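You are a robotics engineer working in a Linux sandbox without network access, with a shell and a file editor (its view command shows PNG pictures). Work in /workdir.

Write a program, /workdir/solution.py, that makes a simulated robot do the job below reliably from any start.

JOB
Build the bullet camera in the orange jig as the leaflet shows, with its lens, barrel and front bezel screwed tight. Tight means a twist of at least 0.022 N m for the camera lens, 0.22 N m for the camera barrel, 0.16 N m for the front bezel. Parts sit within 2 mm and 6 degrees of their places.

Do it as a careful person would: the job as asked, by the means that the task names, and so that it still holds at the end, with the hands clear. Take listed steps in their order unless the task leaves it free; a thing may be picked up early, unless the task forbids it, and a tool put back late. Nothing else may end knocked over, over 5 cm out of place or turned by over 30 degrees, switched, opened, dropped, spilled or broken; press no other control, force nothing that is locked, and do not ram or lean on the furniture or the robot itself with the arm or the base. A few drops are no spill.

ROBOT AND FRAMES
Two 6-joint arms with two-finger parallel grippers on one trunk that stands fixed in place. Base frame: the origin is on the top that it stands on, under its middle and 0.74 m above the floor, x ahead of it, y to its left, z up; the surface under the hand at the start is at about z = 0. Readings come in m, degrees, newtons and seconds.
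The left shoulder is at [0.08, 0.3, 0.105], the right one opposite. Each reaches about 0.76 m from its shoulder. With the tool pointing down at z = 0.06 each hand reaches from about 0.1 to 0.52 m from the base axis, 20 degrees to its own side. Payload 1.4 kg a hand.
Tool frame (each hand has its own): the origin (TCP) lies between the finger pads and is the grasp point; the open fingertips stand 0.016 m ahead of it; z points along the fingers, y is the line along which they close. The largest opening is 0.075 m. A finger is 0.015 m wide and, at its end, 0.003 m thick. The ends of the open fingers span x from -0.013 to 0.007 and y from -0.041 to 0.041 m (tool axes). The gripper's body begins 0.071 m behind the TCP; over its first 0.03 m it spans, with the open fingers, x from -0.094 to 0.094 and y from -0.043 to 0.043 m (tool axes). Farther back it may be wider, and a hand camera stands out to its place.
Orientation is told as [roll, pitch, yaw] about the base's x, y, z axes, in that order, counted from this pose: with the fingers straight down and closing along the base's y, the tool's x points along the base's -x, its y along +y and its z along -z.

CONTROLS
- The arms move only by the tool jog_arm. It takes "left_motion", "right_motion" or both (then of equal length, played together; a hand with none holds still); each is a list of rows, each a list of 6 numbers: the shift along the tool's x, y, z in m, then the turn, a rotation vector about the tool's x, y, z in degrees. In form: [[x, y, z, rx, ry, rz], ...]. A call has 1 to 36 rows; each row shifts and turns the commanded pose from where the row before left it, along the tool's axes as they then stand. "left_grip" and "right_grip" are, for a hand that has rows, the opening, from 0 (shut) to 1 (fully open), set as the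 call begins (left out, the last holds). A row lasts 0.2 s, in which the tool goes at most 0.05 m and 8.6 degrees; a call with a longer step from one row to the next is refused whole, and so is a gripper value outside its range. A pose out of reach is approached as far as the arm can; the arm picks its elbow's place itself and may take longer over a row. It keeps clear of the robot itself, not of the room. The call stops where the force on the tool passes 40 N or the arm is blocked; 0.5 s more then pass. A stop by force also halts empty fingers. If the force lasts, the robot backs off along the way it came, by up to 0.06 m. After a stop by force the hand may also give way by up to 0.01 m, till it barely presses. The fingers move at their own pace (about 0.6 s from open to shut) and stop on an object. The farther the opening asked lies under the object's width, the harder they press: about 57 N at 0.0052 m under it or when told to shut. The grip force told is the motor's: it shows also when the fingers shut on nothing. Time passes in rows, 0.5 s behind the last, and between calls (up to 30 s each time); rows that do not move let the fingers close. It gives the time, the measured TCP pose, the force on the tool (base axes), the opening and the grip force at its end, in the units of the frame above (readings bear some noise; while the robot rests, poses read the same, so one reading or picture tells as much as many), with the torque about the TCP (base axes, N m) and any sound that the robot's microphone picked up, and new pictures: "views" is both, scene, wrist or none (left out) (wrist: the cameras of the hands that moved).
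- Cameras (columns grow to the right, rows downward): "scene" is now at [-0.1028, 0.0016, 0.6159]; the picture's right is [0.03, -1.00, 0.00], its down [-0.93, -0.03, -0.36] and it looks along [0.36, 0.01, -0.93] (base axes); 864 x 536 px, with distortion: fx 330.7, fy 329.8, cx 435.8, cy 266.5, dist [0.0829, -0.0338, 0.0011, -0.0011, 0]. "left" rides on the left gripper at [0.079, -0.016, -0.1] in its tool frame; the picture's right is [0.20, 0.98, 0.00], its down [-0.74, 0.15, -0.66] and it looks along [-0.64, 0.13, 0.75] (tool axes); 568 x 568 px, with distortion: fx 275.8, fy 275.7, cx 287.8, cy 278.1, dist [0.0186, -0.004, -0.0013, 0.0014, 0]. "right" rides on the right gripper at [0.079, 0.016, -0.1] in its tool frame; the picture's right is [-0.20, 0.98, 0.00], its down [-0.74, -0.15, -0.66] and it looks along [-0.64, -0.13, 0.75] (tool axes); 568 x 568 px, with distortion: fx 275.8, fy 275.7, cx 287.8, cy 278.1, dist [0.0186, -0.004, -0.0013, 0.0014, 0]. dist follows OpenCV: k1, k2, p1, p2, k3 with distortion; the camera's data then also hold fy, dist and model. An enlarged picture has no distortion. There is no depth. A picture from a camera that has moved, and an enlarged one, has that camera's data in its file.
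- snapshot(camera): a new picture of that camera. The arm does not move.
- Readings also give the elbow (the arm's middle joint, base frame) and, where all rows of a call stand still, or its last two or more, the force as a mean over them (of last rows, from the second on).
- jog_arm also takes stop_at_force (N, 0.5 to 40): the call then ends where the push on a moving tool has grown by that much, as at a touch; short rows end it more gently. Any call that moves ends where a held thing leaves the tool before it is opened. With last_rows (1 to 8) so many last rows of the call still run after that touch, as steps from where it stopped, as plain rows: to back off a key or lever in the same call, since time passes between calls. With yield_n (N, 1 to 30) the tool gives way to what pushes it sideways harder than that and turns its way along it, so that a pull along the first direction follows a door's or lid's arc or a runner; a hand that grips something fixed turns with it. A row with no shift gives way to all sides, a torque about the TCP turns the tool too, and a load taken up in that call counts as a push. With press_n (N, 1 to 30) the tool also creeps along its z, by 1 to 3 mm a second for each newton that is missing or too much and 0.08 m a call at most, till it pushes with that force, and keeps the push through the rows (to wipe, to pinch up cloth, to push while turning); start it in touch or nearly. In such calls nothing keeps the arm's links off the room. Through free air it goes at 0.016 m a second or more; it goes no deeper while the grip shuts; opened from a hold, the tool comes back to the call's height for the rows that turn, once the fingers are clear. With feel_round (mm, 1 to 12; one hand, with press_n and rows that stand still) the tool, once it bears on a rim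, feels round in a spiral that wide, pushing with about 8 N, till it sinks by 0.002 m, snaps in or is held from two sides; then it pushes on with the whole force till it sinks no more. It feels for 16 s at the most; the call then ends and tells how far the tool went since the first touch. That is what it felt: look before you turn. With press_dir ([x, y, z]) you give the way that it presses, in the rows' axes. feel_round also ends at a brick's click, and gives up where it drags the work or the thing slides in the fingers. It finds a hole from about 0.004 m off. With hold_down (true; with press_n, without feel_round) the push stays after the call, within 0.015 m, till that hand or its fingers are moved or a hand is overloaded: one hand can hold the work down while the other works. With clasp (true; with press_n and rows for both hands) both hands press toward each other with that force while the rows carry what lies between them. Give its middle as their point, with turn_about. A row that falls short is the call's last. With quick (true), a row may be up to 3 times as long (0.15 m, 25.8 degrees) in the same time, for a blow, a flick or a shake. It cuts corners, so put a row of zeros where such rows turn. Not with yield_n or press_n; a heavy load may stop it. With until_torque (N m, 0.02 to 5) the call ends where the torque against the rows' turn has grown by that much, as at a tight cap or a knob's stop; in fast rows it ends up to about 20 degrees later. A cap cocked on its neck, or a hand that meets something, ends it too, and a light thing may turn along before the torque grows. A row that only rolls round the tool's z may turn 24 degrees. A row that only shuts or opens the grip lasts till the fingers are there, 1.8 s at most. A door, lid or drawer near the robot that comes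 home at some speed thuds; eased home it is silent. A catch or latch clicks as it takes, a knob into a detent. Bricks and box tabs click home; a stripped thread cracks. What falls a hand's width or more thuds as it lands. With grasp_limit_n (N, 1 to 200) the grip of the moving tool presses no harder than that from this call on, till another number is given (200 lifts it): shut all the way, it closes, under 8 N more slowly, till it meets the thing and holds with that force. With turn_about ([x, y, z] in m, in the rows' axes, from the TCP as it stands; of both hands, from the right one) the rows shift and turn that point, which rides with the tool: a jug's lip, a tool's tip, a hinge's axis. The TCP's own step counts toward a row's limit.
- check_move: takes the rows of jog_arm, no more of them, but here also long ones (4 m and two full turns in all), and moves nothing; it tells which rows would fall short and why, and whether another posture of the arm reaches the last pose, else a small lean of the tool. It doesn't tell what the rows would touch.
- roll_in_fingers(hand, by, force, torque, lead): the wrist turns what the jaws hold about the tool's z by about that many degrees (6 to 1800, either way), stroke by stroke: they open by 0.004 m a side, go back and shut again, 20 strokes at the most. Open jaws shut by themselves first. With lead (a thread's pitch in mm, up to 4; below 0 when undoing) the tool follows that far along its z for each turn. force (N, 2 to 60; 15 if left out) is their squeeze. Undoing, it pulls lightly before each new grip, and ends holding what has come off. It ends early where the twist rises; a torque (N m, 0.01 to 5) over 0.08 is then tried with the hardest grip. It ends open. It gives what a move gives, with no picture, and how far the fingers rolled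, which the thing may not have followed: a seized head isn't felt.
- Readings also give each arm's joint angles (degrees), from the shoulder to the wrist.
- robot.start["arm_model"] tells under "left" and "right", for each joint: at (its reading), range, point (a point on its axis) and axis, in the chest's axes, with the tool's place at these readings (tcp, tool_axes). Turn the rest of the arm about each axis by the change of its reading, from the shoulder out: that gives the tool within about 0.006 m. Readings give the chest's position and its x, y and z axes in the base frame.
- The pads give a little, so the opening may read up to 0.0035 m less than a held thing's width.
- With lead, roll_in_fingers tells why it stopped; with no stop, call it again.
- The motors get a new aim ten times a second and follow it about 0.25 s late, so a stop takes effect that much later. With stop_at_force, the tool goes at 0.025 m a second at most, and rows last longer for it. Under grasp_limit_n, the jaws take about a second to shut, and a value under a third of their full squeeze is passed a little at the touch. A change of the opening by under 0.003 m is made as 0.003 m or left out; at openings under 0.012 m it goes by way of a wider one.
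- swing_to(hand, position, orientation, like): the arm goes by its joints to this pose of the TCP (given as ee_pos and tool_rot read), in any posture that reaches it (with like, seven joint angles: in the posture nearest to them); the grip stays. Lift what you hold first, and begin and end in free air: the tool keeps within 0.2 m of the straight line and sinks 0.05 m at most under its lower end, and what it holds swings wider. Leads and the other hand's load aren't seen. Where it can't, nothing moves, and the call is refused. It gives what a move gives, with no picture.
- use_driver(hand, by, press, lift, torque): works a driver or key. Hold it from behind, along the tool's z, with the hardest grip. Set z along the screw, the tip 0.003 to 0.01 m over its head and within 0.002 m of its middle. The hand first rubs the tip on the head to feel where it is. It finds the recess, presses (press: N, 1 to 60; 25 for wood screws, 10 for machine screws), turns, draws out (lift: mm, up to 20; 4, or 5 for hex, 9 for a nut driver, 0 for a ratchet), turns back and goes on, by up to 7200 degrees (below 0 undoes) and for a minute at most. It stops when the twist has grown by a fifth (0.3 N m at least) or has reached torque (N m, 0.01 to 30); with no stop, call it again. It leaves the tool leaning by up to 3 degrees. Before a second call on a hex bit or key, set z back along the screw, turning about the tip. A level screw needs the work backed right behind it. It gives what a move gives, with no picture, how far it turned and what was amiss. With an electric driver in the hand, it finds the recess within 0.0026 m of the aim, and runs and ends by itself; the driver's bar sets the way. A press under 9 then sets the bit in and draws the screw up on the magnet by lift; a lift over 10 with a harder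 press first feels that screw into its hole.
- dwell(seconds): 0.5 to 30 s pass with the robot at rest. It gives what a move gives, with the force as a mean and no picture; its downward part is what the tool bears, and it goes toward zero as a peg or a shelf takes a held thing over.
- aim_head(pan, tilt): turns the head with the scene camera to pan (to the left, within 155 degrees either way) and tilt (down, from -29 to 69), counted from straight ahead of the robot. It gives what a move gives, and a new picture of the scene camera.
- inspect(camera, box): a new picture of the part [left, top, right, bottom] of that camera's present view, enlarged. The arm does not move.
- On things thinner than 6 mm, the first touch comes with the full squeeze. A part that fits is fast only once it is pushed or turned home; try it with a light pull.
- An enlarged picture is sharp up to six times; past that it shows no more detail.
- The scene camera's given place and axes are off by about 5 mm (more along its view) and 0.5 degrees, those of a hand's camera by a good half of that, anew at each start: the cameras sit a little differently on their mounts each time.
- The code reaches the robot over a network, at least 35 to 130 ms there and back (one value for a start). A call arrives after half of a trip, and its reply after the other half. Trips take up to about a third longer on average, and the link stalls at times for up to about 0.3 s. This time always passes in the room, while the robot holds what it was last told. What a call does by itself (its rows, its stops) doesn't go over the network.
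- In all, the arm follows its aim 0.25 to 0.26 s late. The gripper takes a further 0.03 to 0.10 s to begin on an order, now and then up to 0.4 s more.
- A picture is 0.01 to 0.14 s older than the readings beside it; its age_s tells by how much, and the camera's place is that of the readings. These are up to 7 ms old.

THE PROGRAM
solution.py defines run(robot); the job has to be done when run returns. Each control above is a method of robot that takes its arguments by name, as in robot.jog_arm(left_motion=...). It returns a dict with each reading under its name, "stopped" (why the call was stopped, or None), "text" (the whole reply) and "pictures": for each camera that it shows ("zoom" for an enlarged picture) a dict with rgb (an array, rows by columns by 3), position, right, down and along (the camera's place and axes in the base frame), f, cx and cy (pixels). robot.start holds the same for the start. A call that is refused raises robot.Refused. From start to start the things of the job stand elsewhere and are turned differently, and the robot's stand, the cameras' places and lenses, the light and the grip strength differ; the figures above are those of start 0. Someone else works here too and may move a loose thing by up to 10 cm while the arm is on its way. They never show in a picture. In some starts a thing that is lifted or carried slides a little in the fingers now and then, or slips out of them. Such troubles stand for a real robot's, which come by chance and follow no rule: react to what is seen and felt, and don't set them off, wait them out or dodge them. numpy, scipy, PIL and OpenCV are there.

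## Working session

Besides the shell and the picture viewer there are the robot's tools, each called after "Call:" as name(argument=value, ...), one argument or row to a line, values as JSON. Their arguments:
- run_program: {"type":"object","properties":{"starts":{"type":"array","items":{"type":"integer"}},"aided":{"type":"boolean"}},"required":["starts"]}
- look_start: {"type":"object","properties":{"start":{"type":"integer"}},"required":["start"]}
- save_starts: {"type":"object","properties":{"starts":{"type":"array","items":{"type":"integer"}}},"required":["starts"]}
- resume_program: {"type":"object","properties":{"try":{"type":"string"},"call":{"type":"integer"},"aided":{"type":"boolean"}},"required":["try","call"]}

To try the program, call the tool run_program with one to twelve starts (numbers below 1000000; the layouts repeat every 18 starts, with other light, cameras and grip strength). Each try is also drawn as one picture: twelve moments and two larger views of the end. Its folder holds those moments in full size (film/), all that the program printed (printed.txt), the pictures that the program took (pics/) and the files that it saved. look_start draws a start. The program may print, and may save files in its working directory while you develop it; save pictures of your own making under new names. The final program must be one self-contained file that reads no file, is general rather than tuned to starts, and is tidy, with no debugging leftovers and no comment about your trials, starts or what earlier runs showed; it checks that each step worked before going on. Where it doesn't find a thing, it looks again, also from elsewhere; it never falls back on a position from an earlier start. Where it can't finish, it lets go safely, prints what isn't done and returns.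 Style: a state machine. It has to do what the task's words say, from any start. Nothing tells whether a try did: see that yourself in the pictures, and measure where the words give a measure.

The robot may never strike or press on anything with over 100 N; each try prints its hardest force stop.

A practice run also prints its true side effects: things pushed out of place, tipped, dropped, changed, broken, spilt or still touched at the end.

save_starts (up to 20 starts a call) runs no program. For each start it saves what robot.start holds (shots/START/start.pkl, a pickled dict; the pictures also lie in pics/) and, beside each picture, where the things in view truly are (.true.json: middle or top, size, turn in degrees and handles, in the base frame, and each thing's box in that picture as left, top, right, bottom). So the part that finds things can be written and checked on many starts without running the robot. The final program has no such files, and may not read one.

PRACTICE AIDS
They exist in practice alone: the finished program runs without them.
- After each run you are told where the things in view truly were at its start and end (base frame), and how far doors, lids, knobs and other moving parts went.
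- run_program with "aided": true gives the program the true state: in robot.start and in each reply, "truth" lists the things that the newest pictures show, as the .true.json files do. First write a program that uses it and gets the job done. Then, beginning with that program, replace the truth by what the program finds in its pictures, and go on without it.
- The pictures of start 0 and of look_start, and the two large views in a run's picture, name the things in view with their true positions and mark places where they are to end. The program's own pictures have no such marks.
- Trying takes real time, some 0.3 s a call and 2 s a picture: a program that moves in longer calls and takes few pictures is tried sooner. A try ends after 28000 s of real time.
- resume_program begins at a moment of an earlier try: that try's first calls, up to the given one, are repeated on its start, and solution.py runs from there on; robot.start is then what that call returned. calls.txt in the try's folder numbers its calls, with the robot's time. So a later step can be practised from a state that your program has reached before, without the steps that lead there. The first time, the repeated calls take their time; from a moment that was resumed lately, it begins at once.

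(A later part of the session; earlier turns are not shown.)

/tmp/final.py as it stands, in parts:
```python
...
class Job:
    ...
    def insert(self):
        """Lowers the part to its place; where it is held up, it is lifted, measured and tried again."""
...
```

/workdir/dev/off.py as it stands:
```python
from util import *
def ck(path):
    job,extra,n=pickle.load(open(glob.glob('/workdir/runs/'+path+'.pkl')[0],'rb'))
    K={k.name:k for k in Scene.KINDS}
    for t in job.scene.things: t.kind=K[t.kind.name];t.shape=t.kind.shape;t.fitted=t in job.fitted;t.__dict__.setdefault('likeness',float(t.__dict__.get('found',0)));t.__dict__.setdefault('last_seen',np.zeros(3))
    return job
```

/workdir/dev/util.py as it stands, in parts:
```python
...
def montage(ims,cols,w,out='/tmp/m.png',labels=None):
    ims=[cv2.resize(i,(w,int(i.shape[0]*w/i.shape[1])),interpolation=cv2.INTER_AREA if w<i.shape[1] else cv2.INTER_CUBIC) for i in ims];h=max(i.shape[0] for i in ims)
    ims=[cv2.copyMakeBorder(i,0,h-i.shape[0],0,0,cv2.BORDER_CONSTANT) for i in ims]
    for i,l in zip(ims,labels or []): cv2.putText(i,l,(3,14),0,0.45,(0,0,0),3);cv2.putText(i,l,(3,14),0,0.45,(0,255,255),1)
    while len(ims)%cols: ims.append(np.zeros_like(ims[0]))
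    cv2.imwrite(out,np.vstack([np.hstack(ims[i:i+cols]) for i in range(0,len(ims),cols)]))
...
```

Call:
run_program(
  starts=[138,141,127,128,129,130,131],
)

```text
start 138: the program ran to its end; ended at 1381 s after 849 calls; force stops 0; side effects: none; picture: runs/062_start138/film.png
truly, at the start (base frame, m): tail cap middle [0.371, -0.224, 0.039], turned -65.0 degrees; sealing ring middle [0.398, 0.278, 0.018], turned -109.0 degrees; power board middle [0.29, 0.221, 0.021], turned -109.0 degrees; sensor board middle [0.427, 0.073, 0.021], turned 75.0 degrees; diode ring middle [0.369, 0.194, 0.019], turned -109.0 degrees; lens hood middle [0.402, -0.012, 0.009], turned -19.0 degrees; brass spacer middle [0.452, -0.202, 0.006], turned 0.0 degrees; nylon spacer middle [0.479, 0.087, 0.007], turned -33.0 degrees; brass spacer middle [0.105, 0.032, 0.006], turned 148.0 degrees; nylon spacer middle [0.37, -0.05, 0.007], turned 24.0 degrees; camera lens middle [0.243, -0.187, 0.024], turned 94.0 degrees; camera barrel middle [0.433, -0.109, 0.033], turned -156.0 degrees; front bezel middle [0.412, 0.09, 0.007], turned 108.0 degrees; ribbed parts board middle [0.344, 0.25, 0.008], turned -109.0 degrees; output plug middle [0.31, 0.442, 0.019], turned -90.0 degrees; peg board middle [0.263, -0.135, 0.008], turned -86.0 degrees
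truly, at the end (base frame, m): tail cap middle [0.278, 0.03, 0.049], turned -92.0 degrees; sealing ring middle [0.279, 0.03, 0.035], turned 133.0 degrees; power board middle [0.278, 0.03, 0.054], turned -93.0 degrees; sensor board middle [0.278, 0.03, 0.069], turned 87.0 degrees; diode ring middle [0.278, 0.029, 0.081], turned -92.0 degrees; nylon spacer middle [0.278, 0.013, 0.071], turned 3.0 degrees; camera barrel middle [0.278, 0.03, 0.069], turned -115.0 degrees; front bezel middle [0.278, 0.03, 0.102], turned 19.0 degrees; pink fuse middle [0.246, 0.568, 0.017], turned -90.0 degrees; red fuse middle [0.246, 0.526, 0.017], turned -90.0 degrees; purple fuse middle [0.246, 0.484, 0.017], turned -90.0 degrees; output plug middle [0.31, 0.568, 0.019], turned -90.0 degrees; fuse stand middle [0.278, 0.505, 0.008], turned -90.0 degrees; output plug middle [0.31, 0.526, 0.019], turned -90.0 degrees; power unit chassis middle [0.313, 0.75, 0.011], turned -90.0 degrees; orange fuse middle [0.246, 0.442, 0.017], turned -90.0 degrees
Setback: the tail cap has moved.
Setback: the tail cap lies otherwise than it seemed to.
The tail cap is in place.
The sealing ring is in place.
The power board is in place.
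The brass spacer is in place.
The brass spacer is in place.
The sensor board is in place.
The camera lens is tight.
The nylon spacer is in place.
The nylon spacer is in place.
The diode ring is in place.
Setback: the left arm was stopped: stopped in row 6 (left hand): the held thing left the tool; the commanded pose is now the measured one.
The lens hood is in place.
The camera barrel is tight.
The front bezel is tight.
The camera is built.

start 141: the program ran to its end; ended at 1432 s after 830 calls; force stops 0; side effects: none; picture: runs/062_start141/film.png
truly, at the start (base frame, m): tail cap middle [0.462, -0.149, 0.039], turned 127.0 degrees; sealing ring middle [0.356, 0.188, 0.018], turned -104.0 degrees; power board middle [0.253, 0.124, 0.021], turned -104.0 degrees; sensor board middle [0.299, 0.012, 0.007], turned 10.0 degrees; diode ring middle [0.335, 0.103, 0.019], turned -104.0 degrees; lens hood middle [0.323, -0.114, 0.013], turned 77.0 degrees; brass spacer middle [0.292, -0.358, 0.006], turned -112.0 degrees; nylon spacer middle [0.359, -0.279, 0.007], turned -50.0 degrees; brass spacer middle [0.181, -0.238, 0.014], turned 143.0 degrees; nylon spacer middle [0.191, -0.132, 0.007], turned -69.0 degrees; camera lens middle [0.373, -0.223, 0.015], turned 17.0 degrees; camera barrel middle [0.458, -0.318, 0.033], turned 87.0 degrees; front bezel middle [0.431, -0.027, 0.007], turned -117.0 degrees; output plug middle [0.31, 0.342, 0.019], turned -90.0 degrees; output plug middle [0.31, 0.384, 0.019], turned -90.0 degrees; blue relay middle [0.398, 0.44, 0.018], turned -82.0 degrees
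truly, at the end (base frame, m): tail cap middle [0.278, -0.07, 0.049], turned -92.0 degrees; sealing ring middle [0.278, -0.07, 0.035], turned -62.0 degrees; camera barrel middle [0.278, -0.07, 0.069], turned 124.0 degrees; front bezel middle [0.278, -0.07, 0.102], turned -67.0 degrees; power unit chassis middle [0.313, 0.65, 0.011], turned -90.0 degrees; pink fuse middle [0.246, 0.468, 0.017], turned -90.0 degrees; red fuse middle [0.246, 0.426, 0.017], turned -90.0 degrees; output plug middle [0.31, 0.468, 0.019], turned -90.0 degrees; purple fuse middle [0.246, 0.384, 0.017], turned -90.0 degrees; output plug middle [0.31, 0.426, 0.019], turned -90.0 degrees; fuse stand middle [0.278, 0.405, 0.008], turned -90.0 degrees; output plug middle [0.31, 0.384, 0.019], turned -90.0 degrees; orange fuse middle [0.246, 0.342, 0.017], turned -90.0 degrees; blue relay middle [0.398, 0.44, 0.018], turned -82.0 degrees; output plug middle [0.31, 0.342, 0.019], turned -90.0 degrees; peg board middle [0.217, -0.248, 0.008], turned -62.0 degrees
The tail cap is in place.
The sealing ring is in place.
Setback: the fingers did not get round the power board.
The power board is in place.
Setback: the brass spacer is not seen where it was.
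The brass spacer is in place.
The brass spacer is in place.
The sensor board is in place.
The camera lens is tight.
The nylon spacer is in place.
The nylon spacer is in place.
Setback: the diode ring lies otherwise than it seemed to.
The diode ring is in place.
The lens hood is in place.
The camera barrel is tight.
The front bezel is tight.
The camera is built.

start 127: the program ran to its end; ended at 1270 s after 769 calls; force stops 0; side effects: none; picture: runs/062_start127/film.png
truly, at the start (base frame, m): tail cap middle [0.453, -0.01, 0.039], turned -51.0 degrees; sealing ring middle [0.263, 0.358, 0.018], turned -74.0 degrees; power board middle [0.207, 0.25, 0.021], turned -74.0 degrees; sensor board middle [0.455, 0.346, 0.007], turned 98.0 degrees; diode ring middle [0.287, 0.273, 0.019], turned -74.0 degrees; lens hood middle [0.118, -0.094, 0.009], turned 39.0 degrees; brass spacer middle [0.271, -0.008, 0.006], turned 113.0 degrees; nylon spacer middle [0.339, 0.17, 0.007], turned -83.0 degrees; brass spacer middle [0.357, -0.141, 0.006], turned -117.0 degrees; nylon spacer middle [0.486, -0.11, 0.007], turned -41.0 degrees; camera lens middle [0.254, -0.16, 0.024], turned 90.0 degrees; camera barrel middle [0.386, -0.23, 0.033], turned 65.0 degrees; front bezel middle [0.401, 0.147, 0.007], turned -94.0 degrees; ribbed parts board middle [0.235, 0.304, 0.008], turned -74.0 degrees; peg board middle [0.278, -0.11, 0.008], turned -90.0 degrees; purple fuse middle [0.246, 0.534, 0.017], turned -90.0 degrees
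truly, at the end (base frame, m): tail cap middle [0.278, 0.08, 0.049], turned -92.0 degrees; sealing ring middle [0.278, 0.079, 0.035], turned 129.0 degrees; sensor board middle [0.278, 0.079, 0.069], turned 88.0 degrees; diode ring middle [0.278, 0.079, 0.081], turned -92.0 degrees; nylon spacer middle [0.278, 0.096, 0.071], turned 19.0 degrees; camera barrel middle [0.278, 0.08, 0.069], turned 100.0 degrees; front bezel middle [0.278, 0.08, 0.102], turned -124.0 degrees; pink fuse middle [0.246, 0.618, 0.017], turned -90.0 degrees; red fuse middle [0.246, 0.576, 0.017], turned -90.0 degrees; purple fuse middle [0.246, 0.534, 0.017], turned -90.0 degrees; output plug middle [0.31, 0.618, 0.019], turned -90.0 degrees; fuse stand middle [0.278, 0.555, 0.008], turned -90.0 degrees; orange fuse middle [0.246, 0.492, 0.017], turned -90.0 degrees; output plug middle [0.31, 0.576, 0.019], turned -90.0 degrees; output plug middle [0.31, 0.534, 0.019], turned -90.0 degrees; power unit chassis middle [0.313, 0.8, 0.011], turned -90.0 degrees
The tail cap is in place.
The sealing ring is in place.
The power board is in place.
The brass spacer is in place.
The brass spacer is in place.
The sensor board is in place.
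The camera lens is tight.
The nylon spacer is in place.
The nylon spacer is in place.
The diode ring is in place.
Setback: the lens hood lies otherwise than it seemed to.
The lens hood is in place.
The camera barrel is tight.
The front bezel is tight.
The camera is built.

start 128: the program ran to its end; ended at 1439 s after 823 calls; force stops 0; side effects: none; picture: runs/062_start128/film.png
truly, at the start (base frame, m): tail cap middle [0.417, -0.119, 0.039], turned 138.0 degrees; sealing ring middle [0.314, 0.253, 0.018], turned -105.0 degrees; power board middle [0.21, 0.19, 0.021], turned -105.0 degrees; sensor board middle [0.296, 0.049, 0.025], turned -22.0 degrees; diode ring middle [0.291, 0.168, 0.019], turned -105.0 degrees; lens hood middle [0.215, -0.324, 0.009], turned 140.0 degrees; brass spacer middle [0.459, 0.001, 0.006], turned 59.0 degrees; nylon spacer middle [0.455, -0.265, 0.007], turned 15.0 degrees; brass spacer middle [0.134, -0.118, 0.006], turned -22.0 degrees; nylon spacer middle [0.482, 0.056, 0.007], turned -96.0 degrees; camera lens middle [0.123, -0.184, 0.015], turned -74.0 degrees; camera barrel middle [0.381, -0.234, 0.033], turned 88.0 degrees; front bezel middle [0.385, -0.002, 0.007], turned 19.0 degrees; ribbed parts board middle [0.262, 0.221, 0.008], turned -105.0 degrees; output plug middle [0.31, 0.442, 0.019], turned -90.0 degrees; peg board middle [0.278, -0.16, 0.008], turned -90.0 degrees
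truly, at the end (base frame, m): tail cap middle [0.278, 0.03, 0.049], turned -92.0 degrees; sealing ring middle [0.279, 0.03, 0.035], turned -48.0 degrees; nylon spacer middle [0.278, 0.047, 0.071], turned 102.0 degrees; camera barrel middle [0.278, 0.03, 0.069], turned 120.0 degrees; front bezel middle [0.278, 0.03, 0.102], turned -75.0 degrees; pink fuse middle [0.246, 0.568, 0.017], turned -90.0 degrees; red fuse middle [0.246, 0.526, 0.017], turned -90.0 degrees; purple fuse middle [0.246, 0.484, 0.017], turned -90.0 degrees; output plug middle [0.31, 0.568, 0.019], turned -90.0 degrees; fuse stand middle [0.278, 0.505, 0.008], turned -90.0 degrees; output plug middle [0.31, 0.526, 0.019], turned -90.0 degrees; power unit chassis middle [0.313, 0.75, 0.011], turned -90.0 degrees; orange fuse middle [0.246, 0.442, 0.017], turned -90.0 degrees; output plug middle [0.31, 0.484, 0.019], turned -90.0 degrees; output plug middle [0.31, 0.442, 0.019], turned -90.0 degrees; blue relay middle [0.398, 0.54, 0.018], turned -82.0 degrees
The sensor board was set aside.
The tail cap is in place.
The sealing ring is in place.
The power board is in place.
The brass spacer is in place.
The brass spacer is in place.
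The sensor board is in place.
The camera lens is tight.
The nylon spacer is in place.
The nylon spacer is in place.
The diode ring is in place.
The lens hood is in place.
The camera barrel is tight.
The front bezel is tight.
The camera is built.

start 129: the program ran to its end; ended at 1373 s after 811 calls; force stops 0; side effects: none; picture: runs/062_start129/film.png
truly, at the start (base frame, m): tail cap middle [0.425, -0.207, 0.039], turned 121.0 degrees; sealing ring middle [0.293, 0.2, 0.018], turned -99.0 degrees; power board middle [0.197, 0.125, 0.021], turned -99.0 degrees; sensor board middle [0.494, 0.03, 0.014], turned 21.0 degrees; diode ring middle [0.28, 0.113, 0.019], turned -99.0 degrees; lens hood middle [0.139, -0.177, 0.009], turned 97.0 degrees; brass spacer middle [0.448, -0.427, 0.006], turned 121.0 degrees; nylon spacer middle [0.374, -0.469, 0.007], turned -83.0 degrees; brass spacer middle [0.485, -0.111, 0.006], turned -40.0 degrees; nylon spacer middle [0.261, -0.151, 0.007], turned 5.0 degrees; camera lens middle [0.24, -0.3, 0.024], turned 91.0 degrees; camera barrel middle [0.383, -0.334, 0.033], turned 124.0 degrees; front bezel middle [0.443, 0.036, 0.007], turned 145.0 degrees; output plug middle [0.31, 0.342, 0.019], turned -90.0 degrees; output plug middle [0.31, 0.384, 0.019], turned -90.0 degrees; blue relay middle [0.398, 0.44, 0.018], turned -82.0 degrees
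truly, at the end (base frame, m): tail cap middle [0.278, -0.07, 0.049], turned 88.0 degrees; sealing ring middle [0.278, -0.07, 0.035], turned -63.0 degrees; sensor board middle [0.278, -0.07, 0.069], turned 88.0 degrees; camera barrel middle [0.278, -0.07, 0.069], turned 167.0 degrees; front bezel middle [0.278, -0.07, 0.102], turned 91.0 degrees; power unit chassis middle [0.313, 0.65, 0.011], turned -90.0 degrees; pink fuse middle [0.246, 0.468, 0.017], turned -90.0 degrees; red fuse middle [0.246, 0.426, 0.017], turned -90.0 degrees; output plug middle [0.31, 0.468, 0.019], turned -90.0 degrees; output plug middle [0.31, 0.426, 0.019], turned -90.0 degrees; purple fuse middle [0.246, 0.384, 0.017], turned -90.0 degrees; fuse stand middle [0.278, 0.405, 0.008], turned -90.0 degrees; output plug middle [0.31, 0.384, 0.019], turned -90.0 degrees; orange fuse middle [0.246, 0.342, 0.017], turned -90.0 degrees; blue relay middle [0.398, 0.44, 0.018], turned -82.0 degrees; output plug middle [0.31, 0.342, 0.019], turned -90.0 degrees
The tail cap is in place.
Setback: the sealing ring does not sit in its place.
Setback: the sealing ring lies otherwise than it seemed to.
The sealing ring is in place.
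The power board is in place.
The brass spacer is in place.
The brass spacer is in place.
The sensor board is in place.
The camera lens is tight.
The nylon spacer is in place.
The nylon spacer is in place.
The diode ring is in place.
The lens hood is in place.
The camera barrel is tight.
The front bezel is tight.
The camera is built.

start 130: the program ran to its end; ended at 1471 s after 890 calls; force stops 0; side effects: none; picture: runs/062_start130/film.png
truly, at the start (base frame, m): tail cap middle [0.278, -0.142, 0.039], turned -178.0 degrees; sealing ring middle [0.383, 0.222, 0.018], turned -67.0 degrees; power board middle [0.341, 0.108, 0.021], turned -67.0 degrees; sensor board middle [0.337, -0.025, 0.01], turned -176.0 degrees; diode ring middle [0.418, 0.141, 0.019], turned -67.0 degrees; lens hood middle [0.486, -0.35, 0.009], turned 103.0 degrees; brass spacer middle [0.443, -0.117, 0.006], turned 48.0 degrees; nylon spacer middle [0.158, -0.147, 0.007], turned 65.0 degrees; nylon spacer middle [0.168, 0.001, 0.007], turned 65.0 degrees; camera lens middle [0.228, -0.298, 0.023], turned 180.0 degrees; camera barrel middle [0.426, -0.267, 0.033], turned 51.0 degrees; front bezel middle [0.375, -0.145, 0.007], turned 154.0 degrees; output plug middle [0.31, 0.342, 0.019], turned -90.0 degrees; output plug middle [0.31, 0.384, 0.019], turned -90.0 degrees; blue relay middle [0.398, 0.44, 0.018], turned -82.0 degrees; ribbed parts board middle [0.362, 0.165, 0.008], turned -67.0 degrees
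truly, at the end (base frame, m): tail cap middle [0.278, -0.07, 0.049], turned 88.0 degrees; sealing ring middle [0.278, -0.07, 0.035], turned -46.0 degrees; power board middle [0.278, -0.07, 0.054], turned -93.0 degrees; diode ring middle [0.278, -0.07, 0.081], turned -92.0 degrees; camera barrel middle [0.278, -0.07, 0.069], turned 140.0 degrees; front bezel middle [0.278, -0.07, 0.102], turned -151.0 degrees; power unit chassis middle [0.313, 0.65, 0.011], turned -90.0 degrees; pink fuse middle [0.246, 0.468, 0.017], turned -90.0 degrees; red fuse middle [0.246, 0.426, 0.017], turned -90.0 degrees; output plug middle [0.31, 0.468, 0.019], turned -90.0 degrees; output plug middle [0.31, 0.426, 0.019], turned -90.0 degrees; purple fuse middle [0.246, 0.384, 0.017], turned -90.0 degrees; fuse stand middle [0.278, 0.405, 0.008], turned -90.0 degrees; output plug middle [0.31, 0.384, 0.019], turned -90.0 degrees; orange fuse middle [0.246, 0.342, 0.017], turned -90.0 degrees; blue relay middle [0.398, 0.44, 0.018], turned -82.0 degrees
The tail cap is in place.
The sealing ring is in place.
The power board is in place.
Setback: the brass spacer lies otherwise than it seemed to.
The brass spacer is in place.
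The brass spacer is in place.
The sensor board is in place.
The camera lens is tight.
The nylon spacer is in place.
The nylon spacer is in place.
The diode ring is in place.
Setback: the right hand met something.
The lens hood was set aside.
The lens hood is in place.
The camera barrel is tight.
The front bezel is tight.
The camera is built.

start 131: the program ran to its end; ended at 1324 s after 768 calls; force stops 0; side effects: none; picture: runs/062_start131/film.png
truly, at the start (base frame, m): tail cap middle [0.452, 0.269, 0.039], turned 138.0 degrees; sealing ring middle [0.353, 0.365, 0.018], turned -94.0 degrees; power board middle [0.263, 0.283, 0.021], turned -94.0 degrees; sensor board middle [0.315, 0.038, 0.017], turned -145.0 degrees; diode ring middle [0.347, 0.277, 0.019], turned -94.0 degrees; lens hood middle [0.299, -0.056, 0.009], turned -169.0 degrees; brass spacer middle [0.195, 0.011, 0.006], turned -17.0 degrees; nylon spacer middle [0.221, -0.211, 0.007], turned 17.0 degrees; brass spacer middle [0.182, 0.111, 0.006], turned -8.0 degrees; nylon spacer middle [0.397, -0.013, 0.007], turned -51.0 degrees; camera lens middle [0.151, -0.154, 0.024], turned 111.0 degrees; camera barrel middle [0.402, -0.138, 0.033], turned 109.0 degrees; front bezel middle [0.429, 0.08, 0.007], turned -99.0 degrees; ribbed parts board middle [0.308, 0.324, 0.008], turned -94.0 degrees; leaflet middle [0.628, 0.11, 0.133], turned -89.0 degrees; purple fuse middle [0.246, 0.534, 0.017], turned -90.0 degrees
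truly, at the end (base frame, m): tail cap middle [0.278, 0.08, 0.049], turned 88.0 degrees; sealing ring middle [0.279, 0.079, 0.035], turned 134.0 degrees; diode ring middle [0.278, 0.08, 0.081], turned -92.0 degrees; camera barrel middle [0.278, 0.08, 0.069], turned 125.0 degrees; front bezel middle [0.278, 0.08, 0.102], turned -102.0 degrees; pink fuse middle [0.246, 0.618, 0.017], turned -90.0 degrees; red fuse middle [0.246, 0.576, 0.017], turned -90.0 degrees; purple fuse middle [0.246, 0.534, 0.017], turned -90.0 degrees; fuse stand middle [0.278, 0.555, 0.008], turned -90.0 degrees; output plug middle [0.31, 0.618, 0.019], turned -90.0 degrees; orange fuse middle [0.246, 0.492, 0.017], turned -90.0 degrees; output plug middle [0.31, 0.576, 0.019], turned -90.0 degrees; output plug middle [0.31, 0.534, 0.019], turned -90.0 degrees; output plug middle [0.31, 0.492, 0.019], turned -90.0 degrees; power unit chassis middle [0.313, 0.8, 0.011], turned -90.0 degrees; blue relay middle [0.398, 0.59, 0.018], turned -82.0 degrees
The tail cap is in place.
The sealing ring is in place.
The power board is in place.
The brass spacer is in place.
The brass spacer is in place.
The sensor board is in place.
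The camera lens is tight.
The nylon spacer is in place.
The nylon spacer is in place.
The diode ring is in place.
The lens hood is in place.
The camera barrel is tight.
The front bezel is tight.
The camera is built.
```

```bash
cd /workdir; cp /tmp/final.py solution.py; python3 -c "import solution; print(solution.run)"; tail -4 solution.py; grep -c "time\.time\|CUT OFF" solution.py; d=$(ls -d runs/*_start138 | tail -1); head -n $(wc -l < solution.py) $d/solution.py | cmp - solution.py && echo same-code
```

```text
<function run at 0x7effe0045f80>


def run(robot):
    Job(robot).run()
0
same-code
```

```bash
cd /workdir; cat > /tmp/c5.py <<'E'
import sys; sys.path.insert(0,'/workdir/dev')
from off import *
ims=[];lab=[]
for run in ['061_start118']+['062_start%d'%s for s in(138,141,127,128,129,130,131)]:
    pics=sorted(glob.glob(f'/workdir/runs/{run}/pics/*_zoom.png'),key=lambda p:int(os.path.basename(p).split('_')[0]))
    for i in(-26,-25,-21,-1): ims.append(cv2.resize(cv2.imread(pics[i]),(300,300)));lab.append(f'{run[9:]} {i}')
montage(ims,8,225,labels=lab)
E
python3 /tmp/c5.py
```

```text
(no output)
```

View /tmp/m.png

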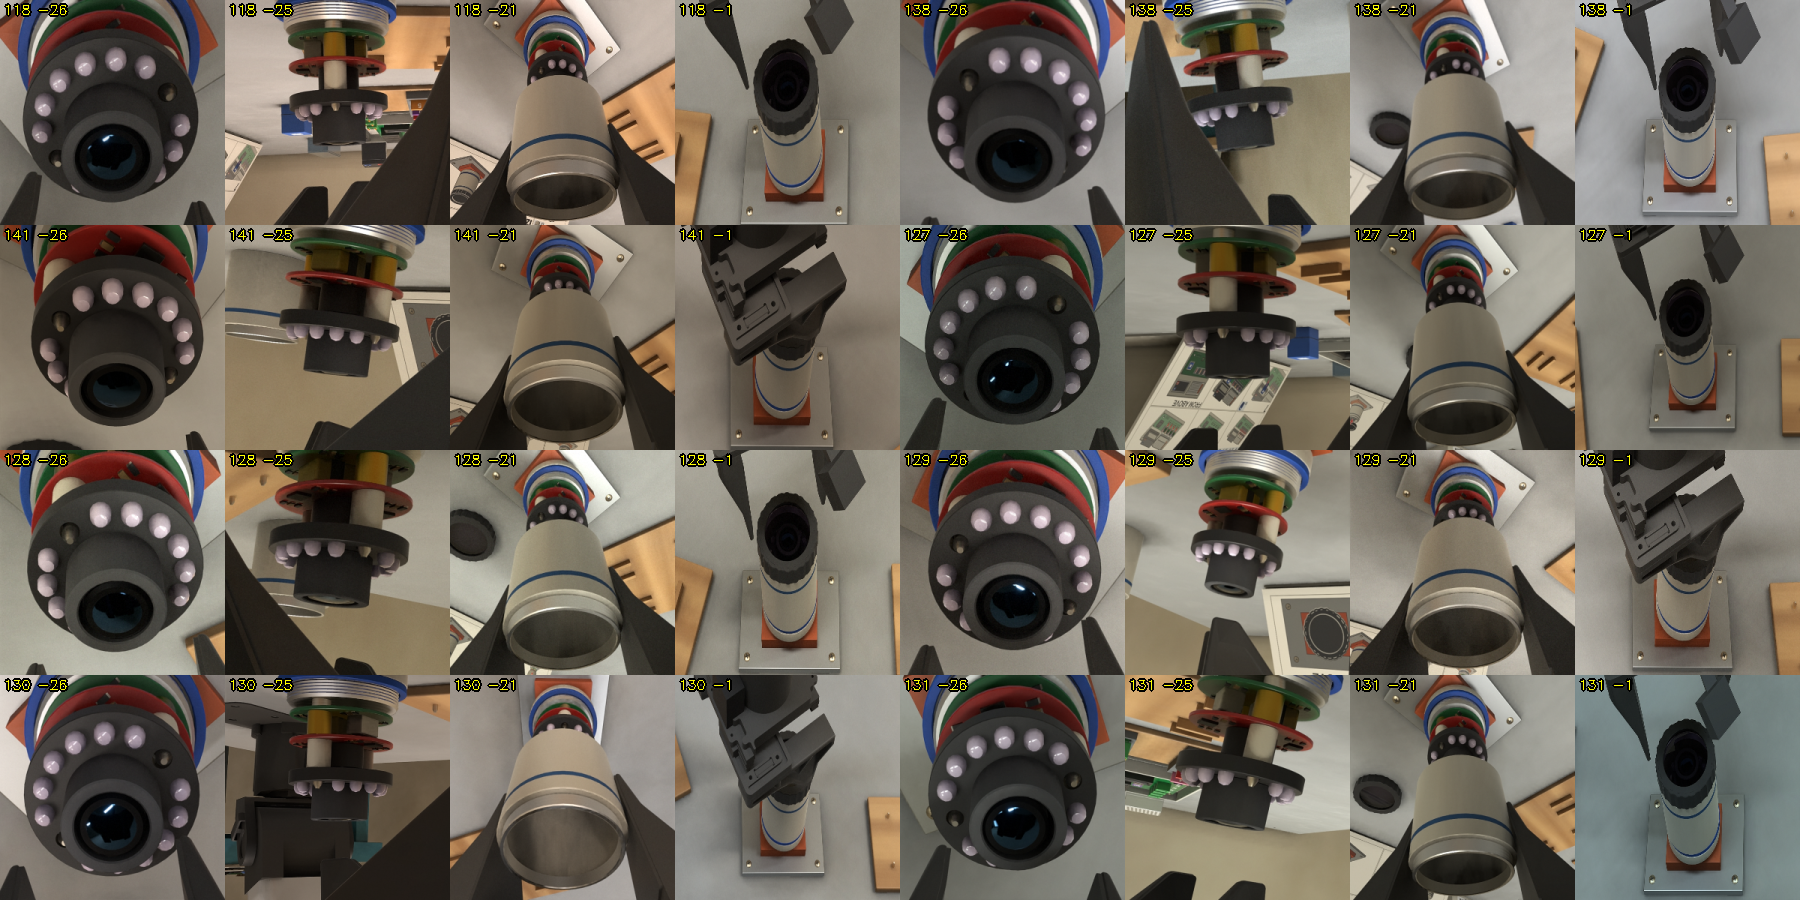

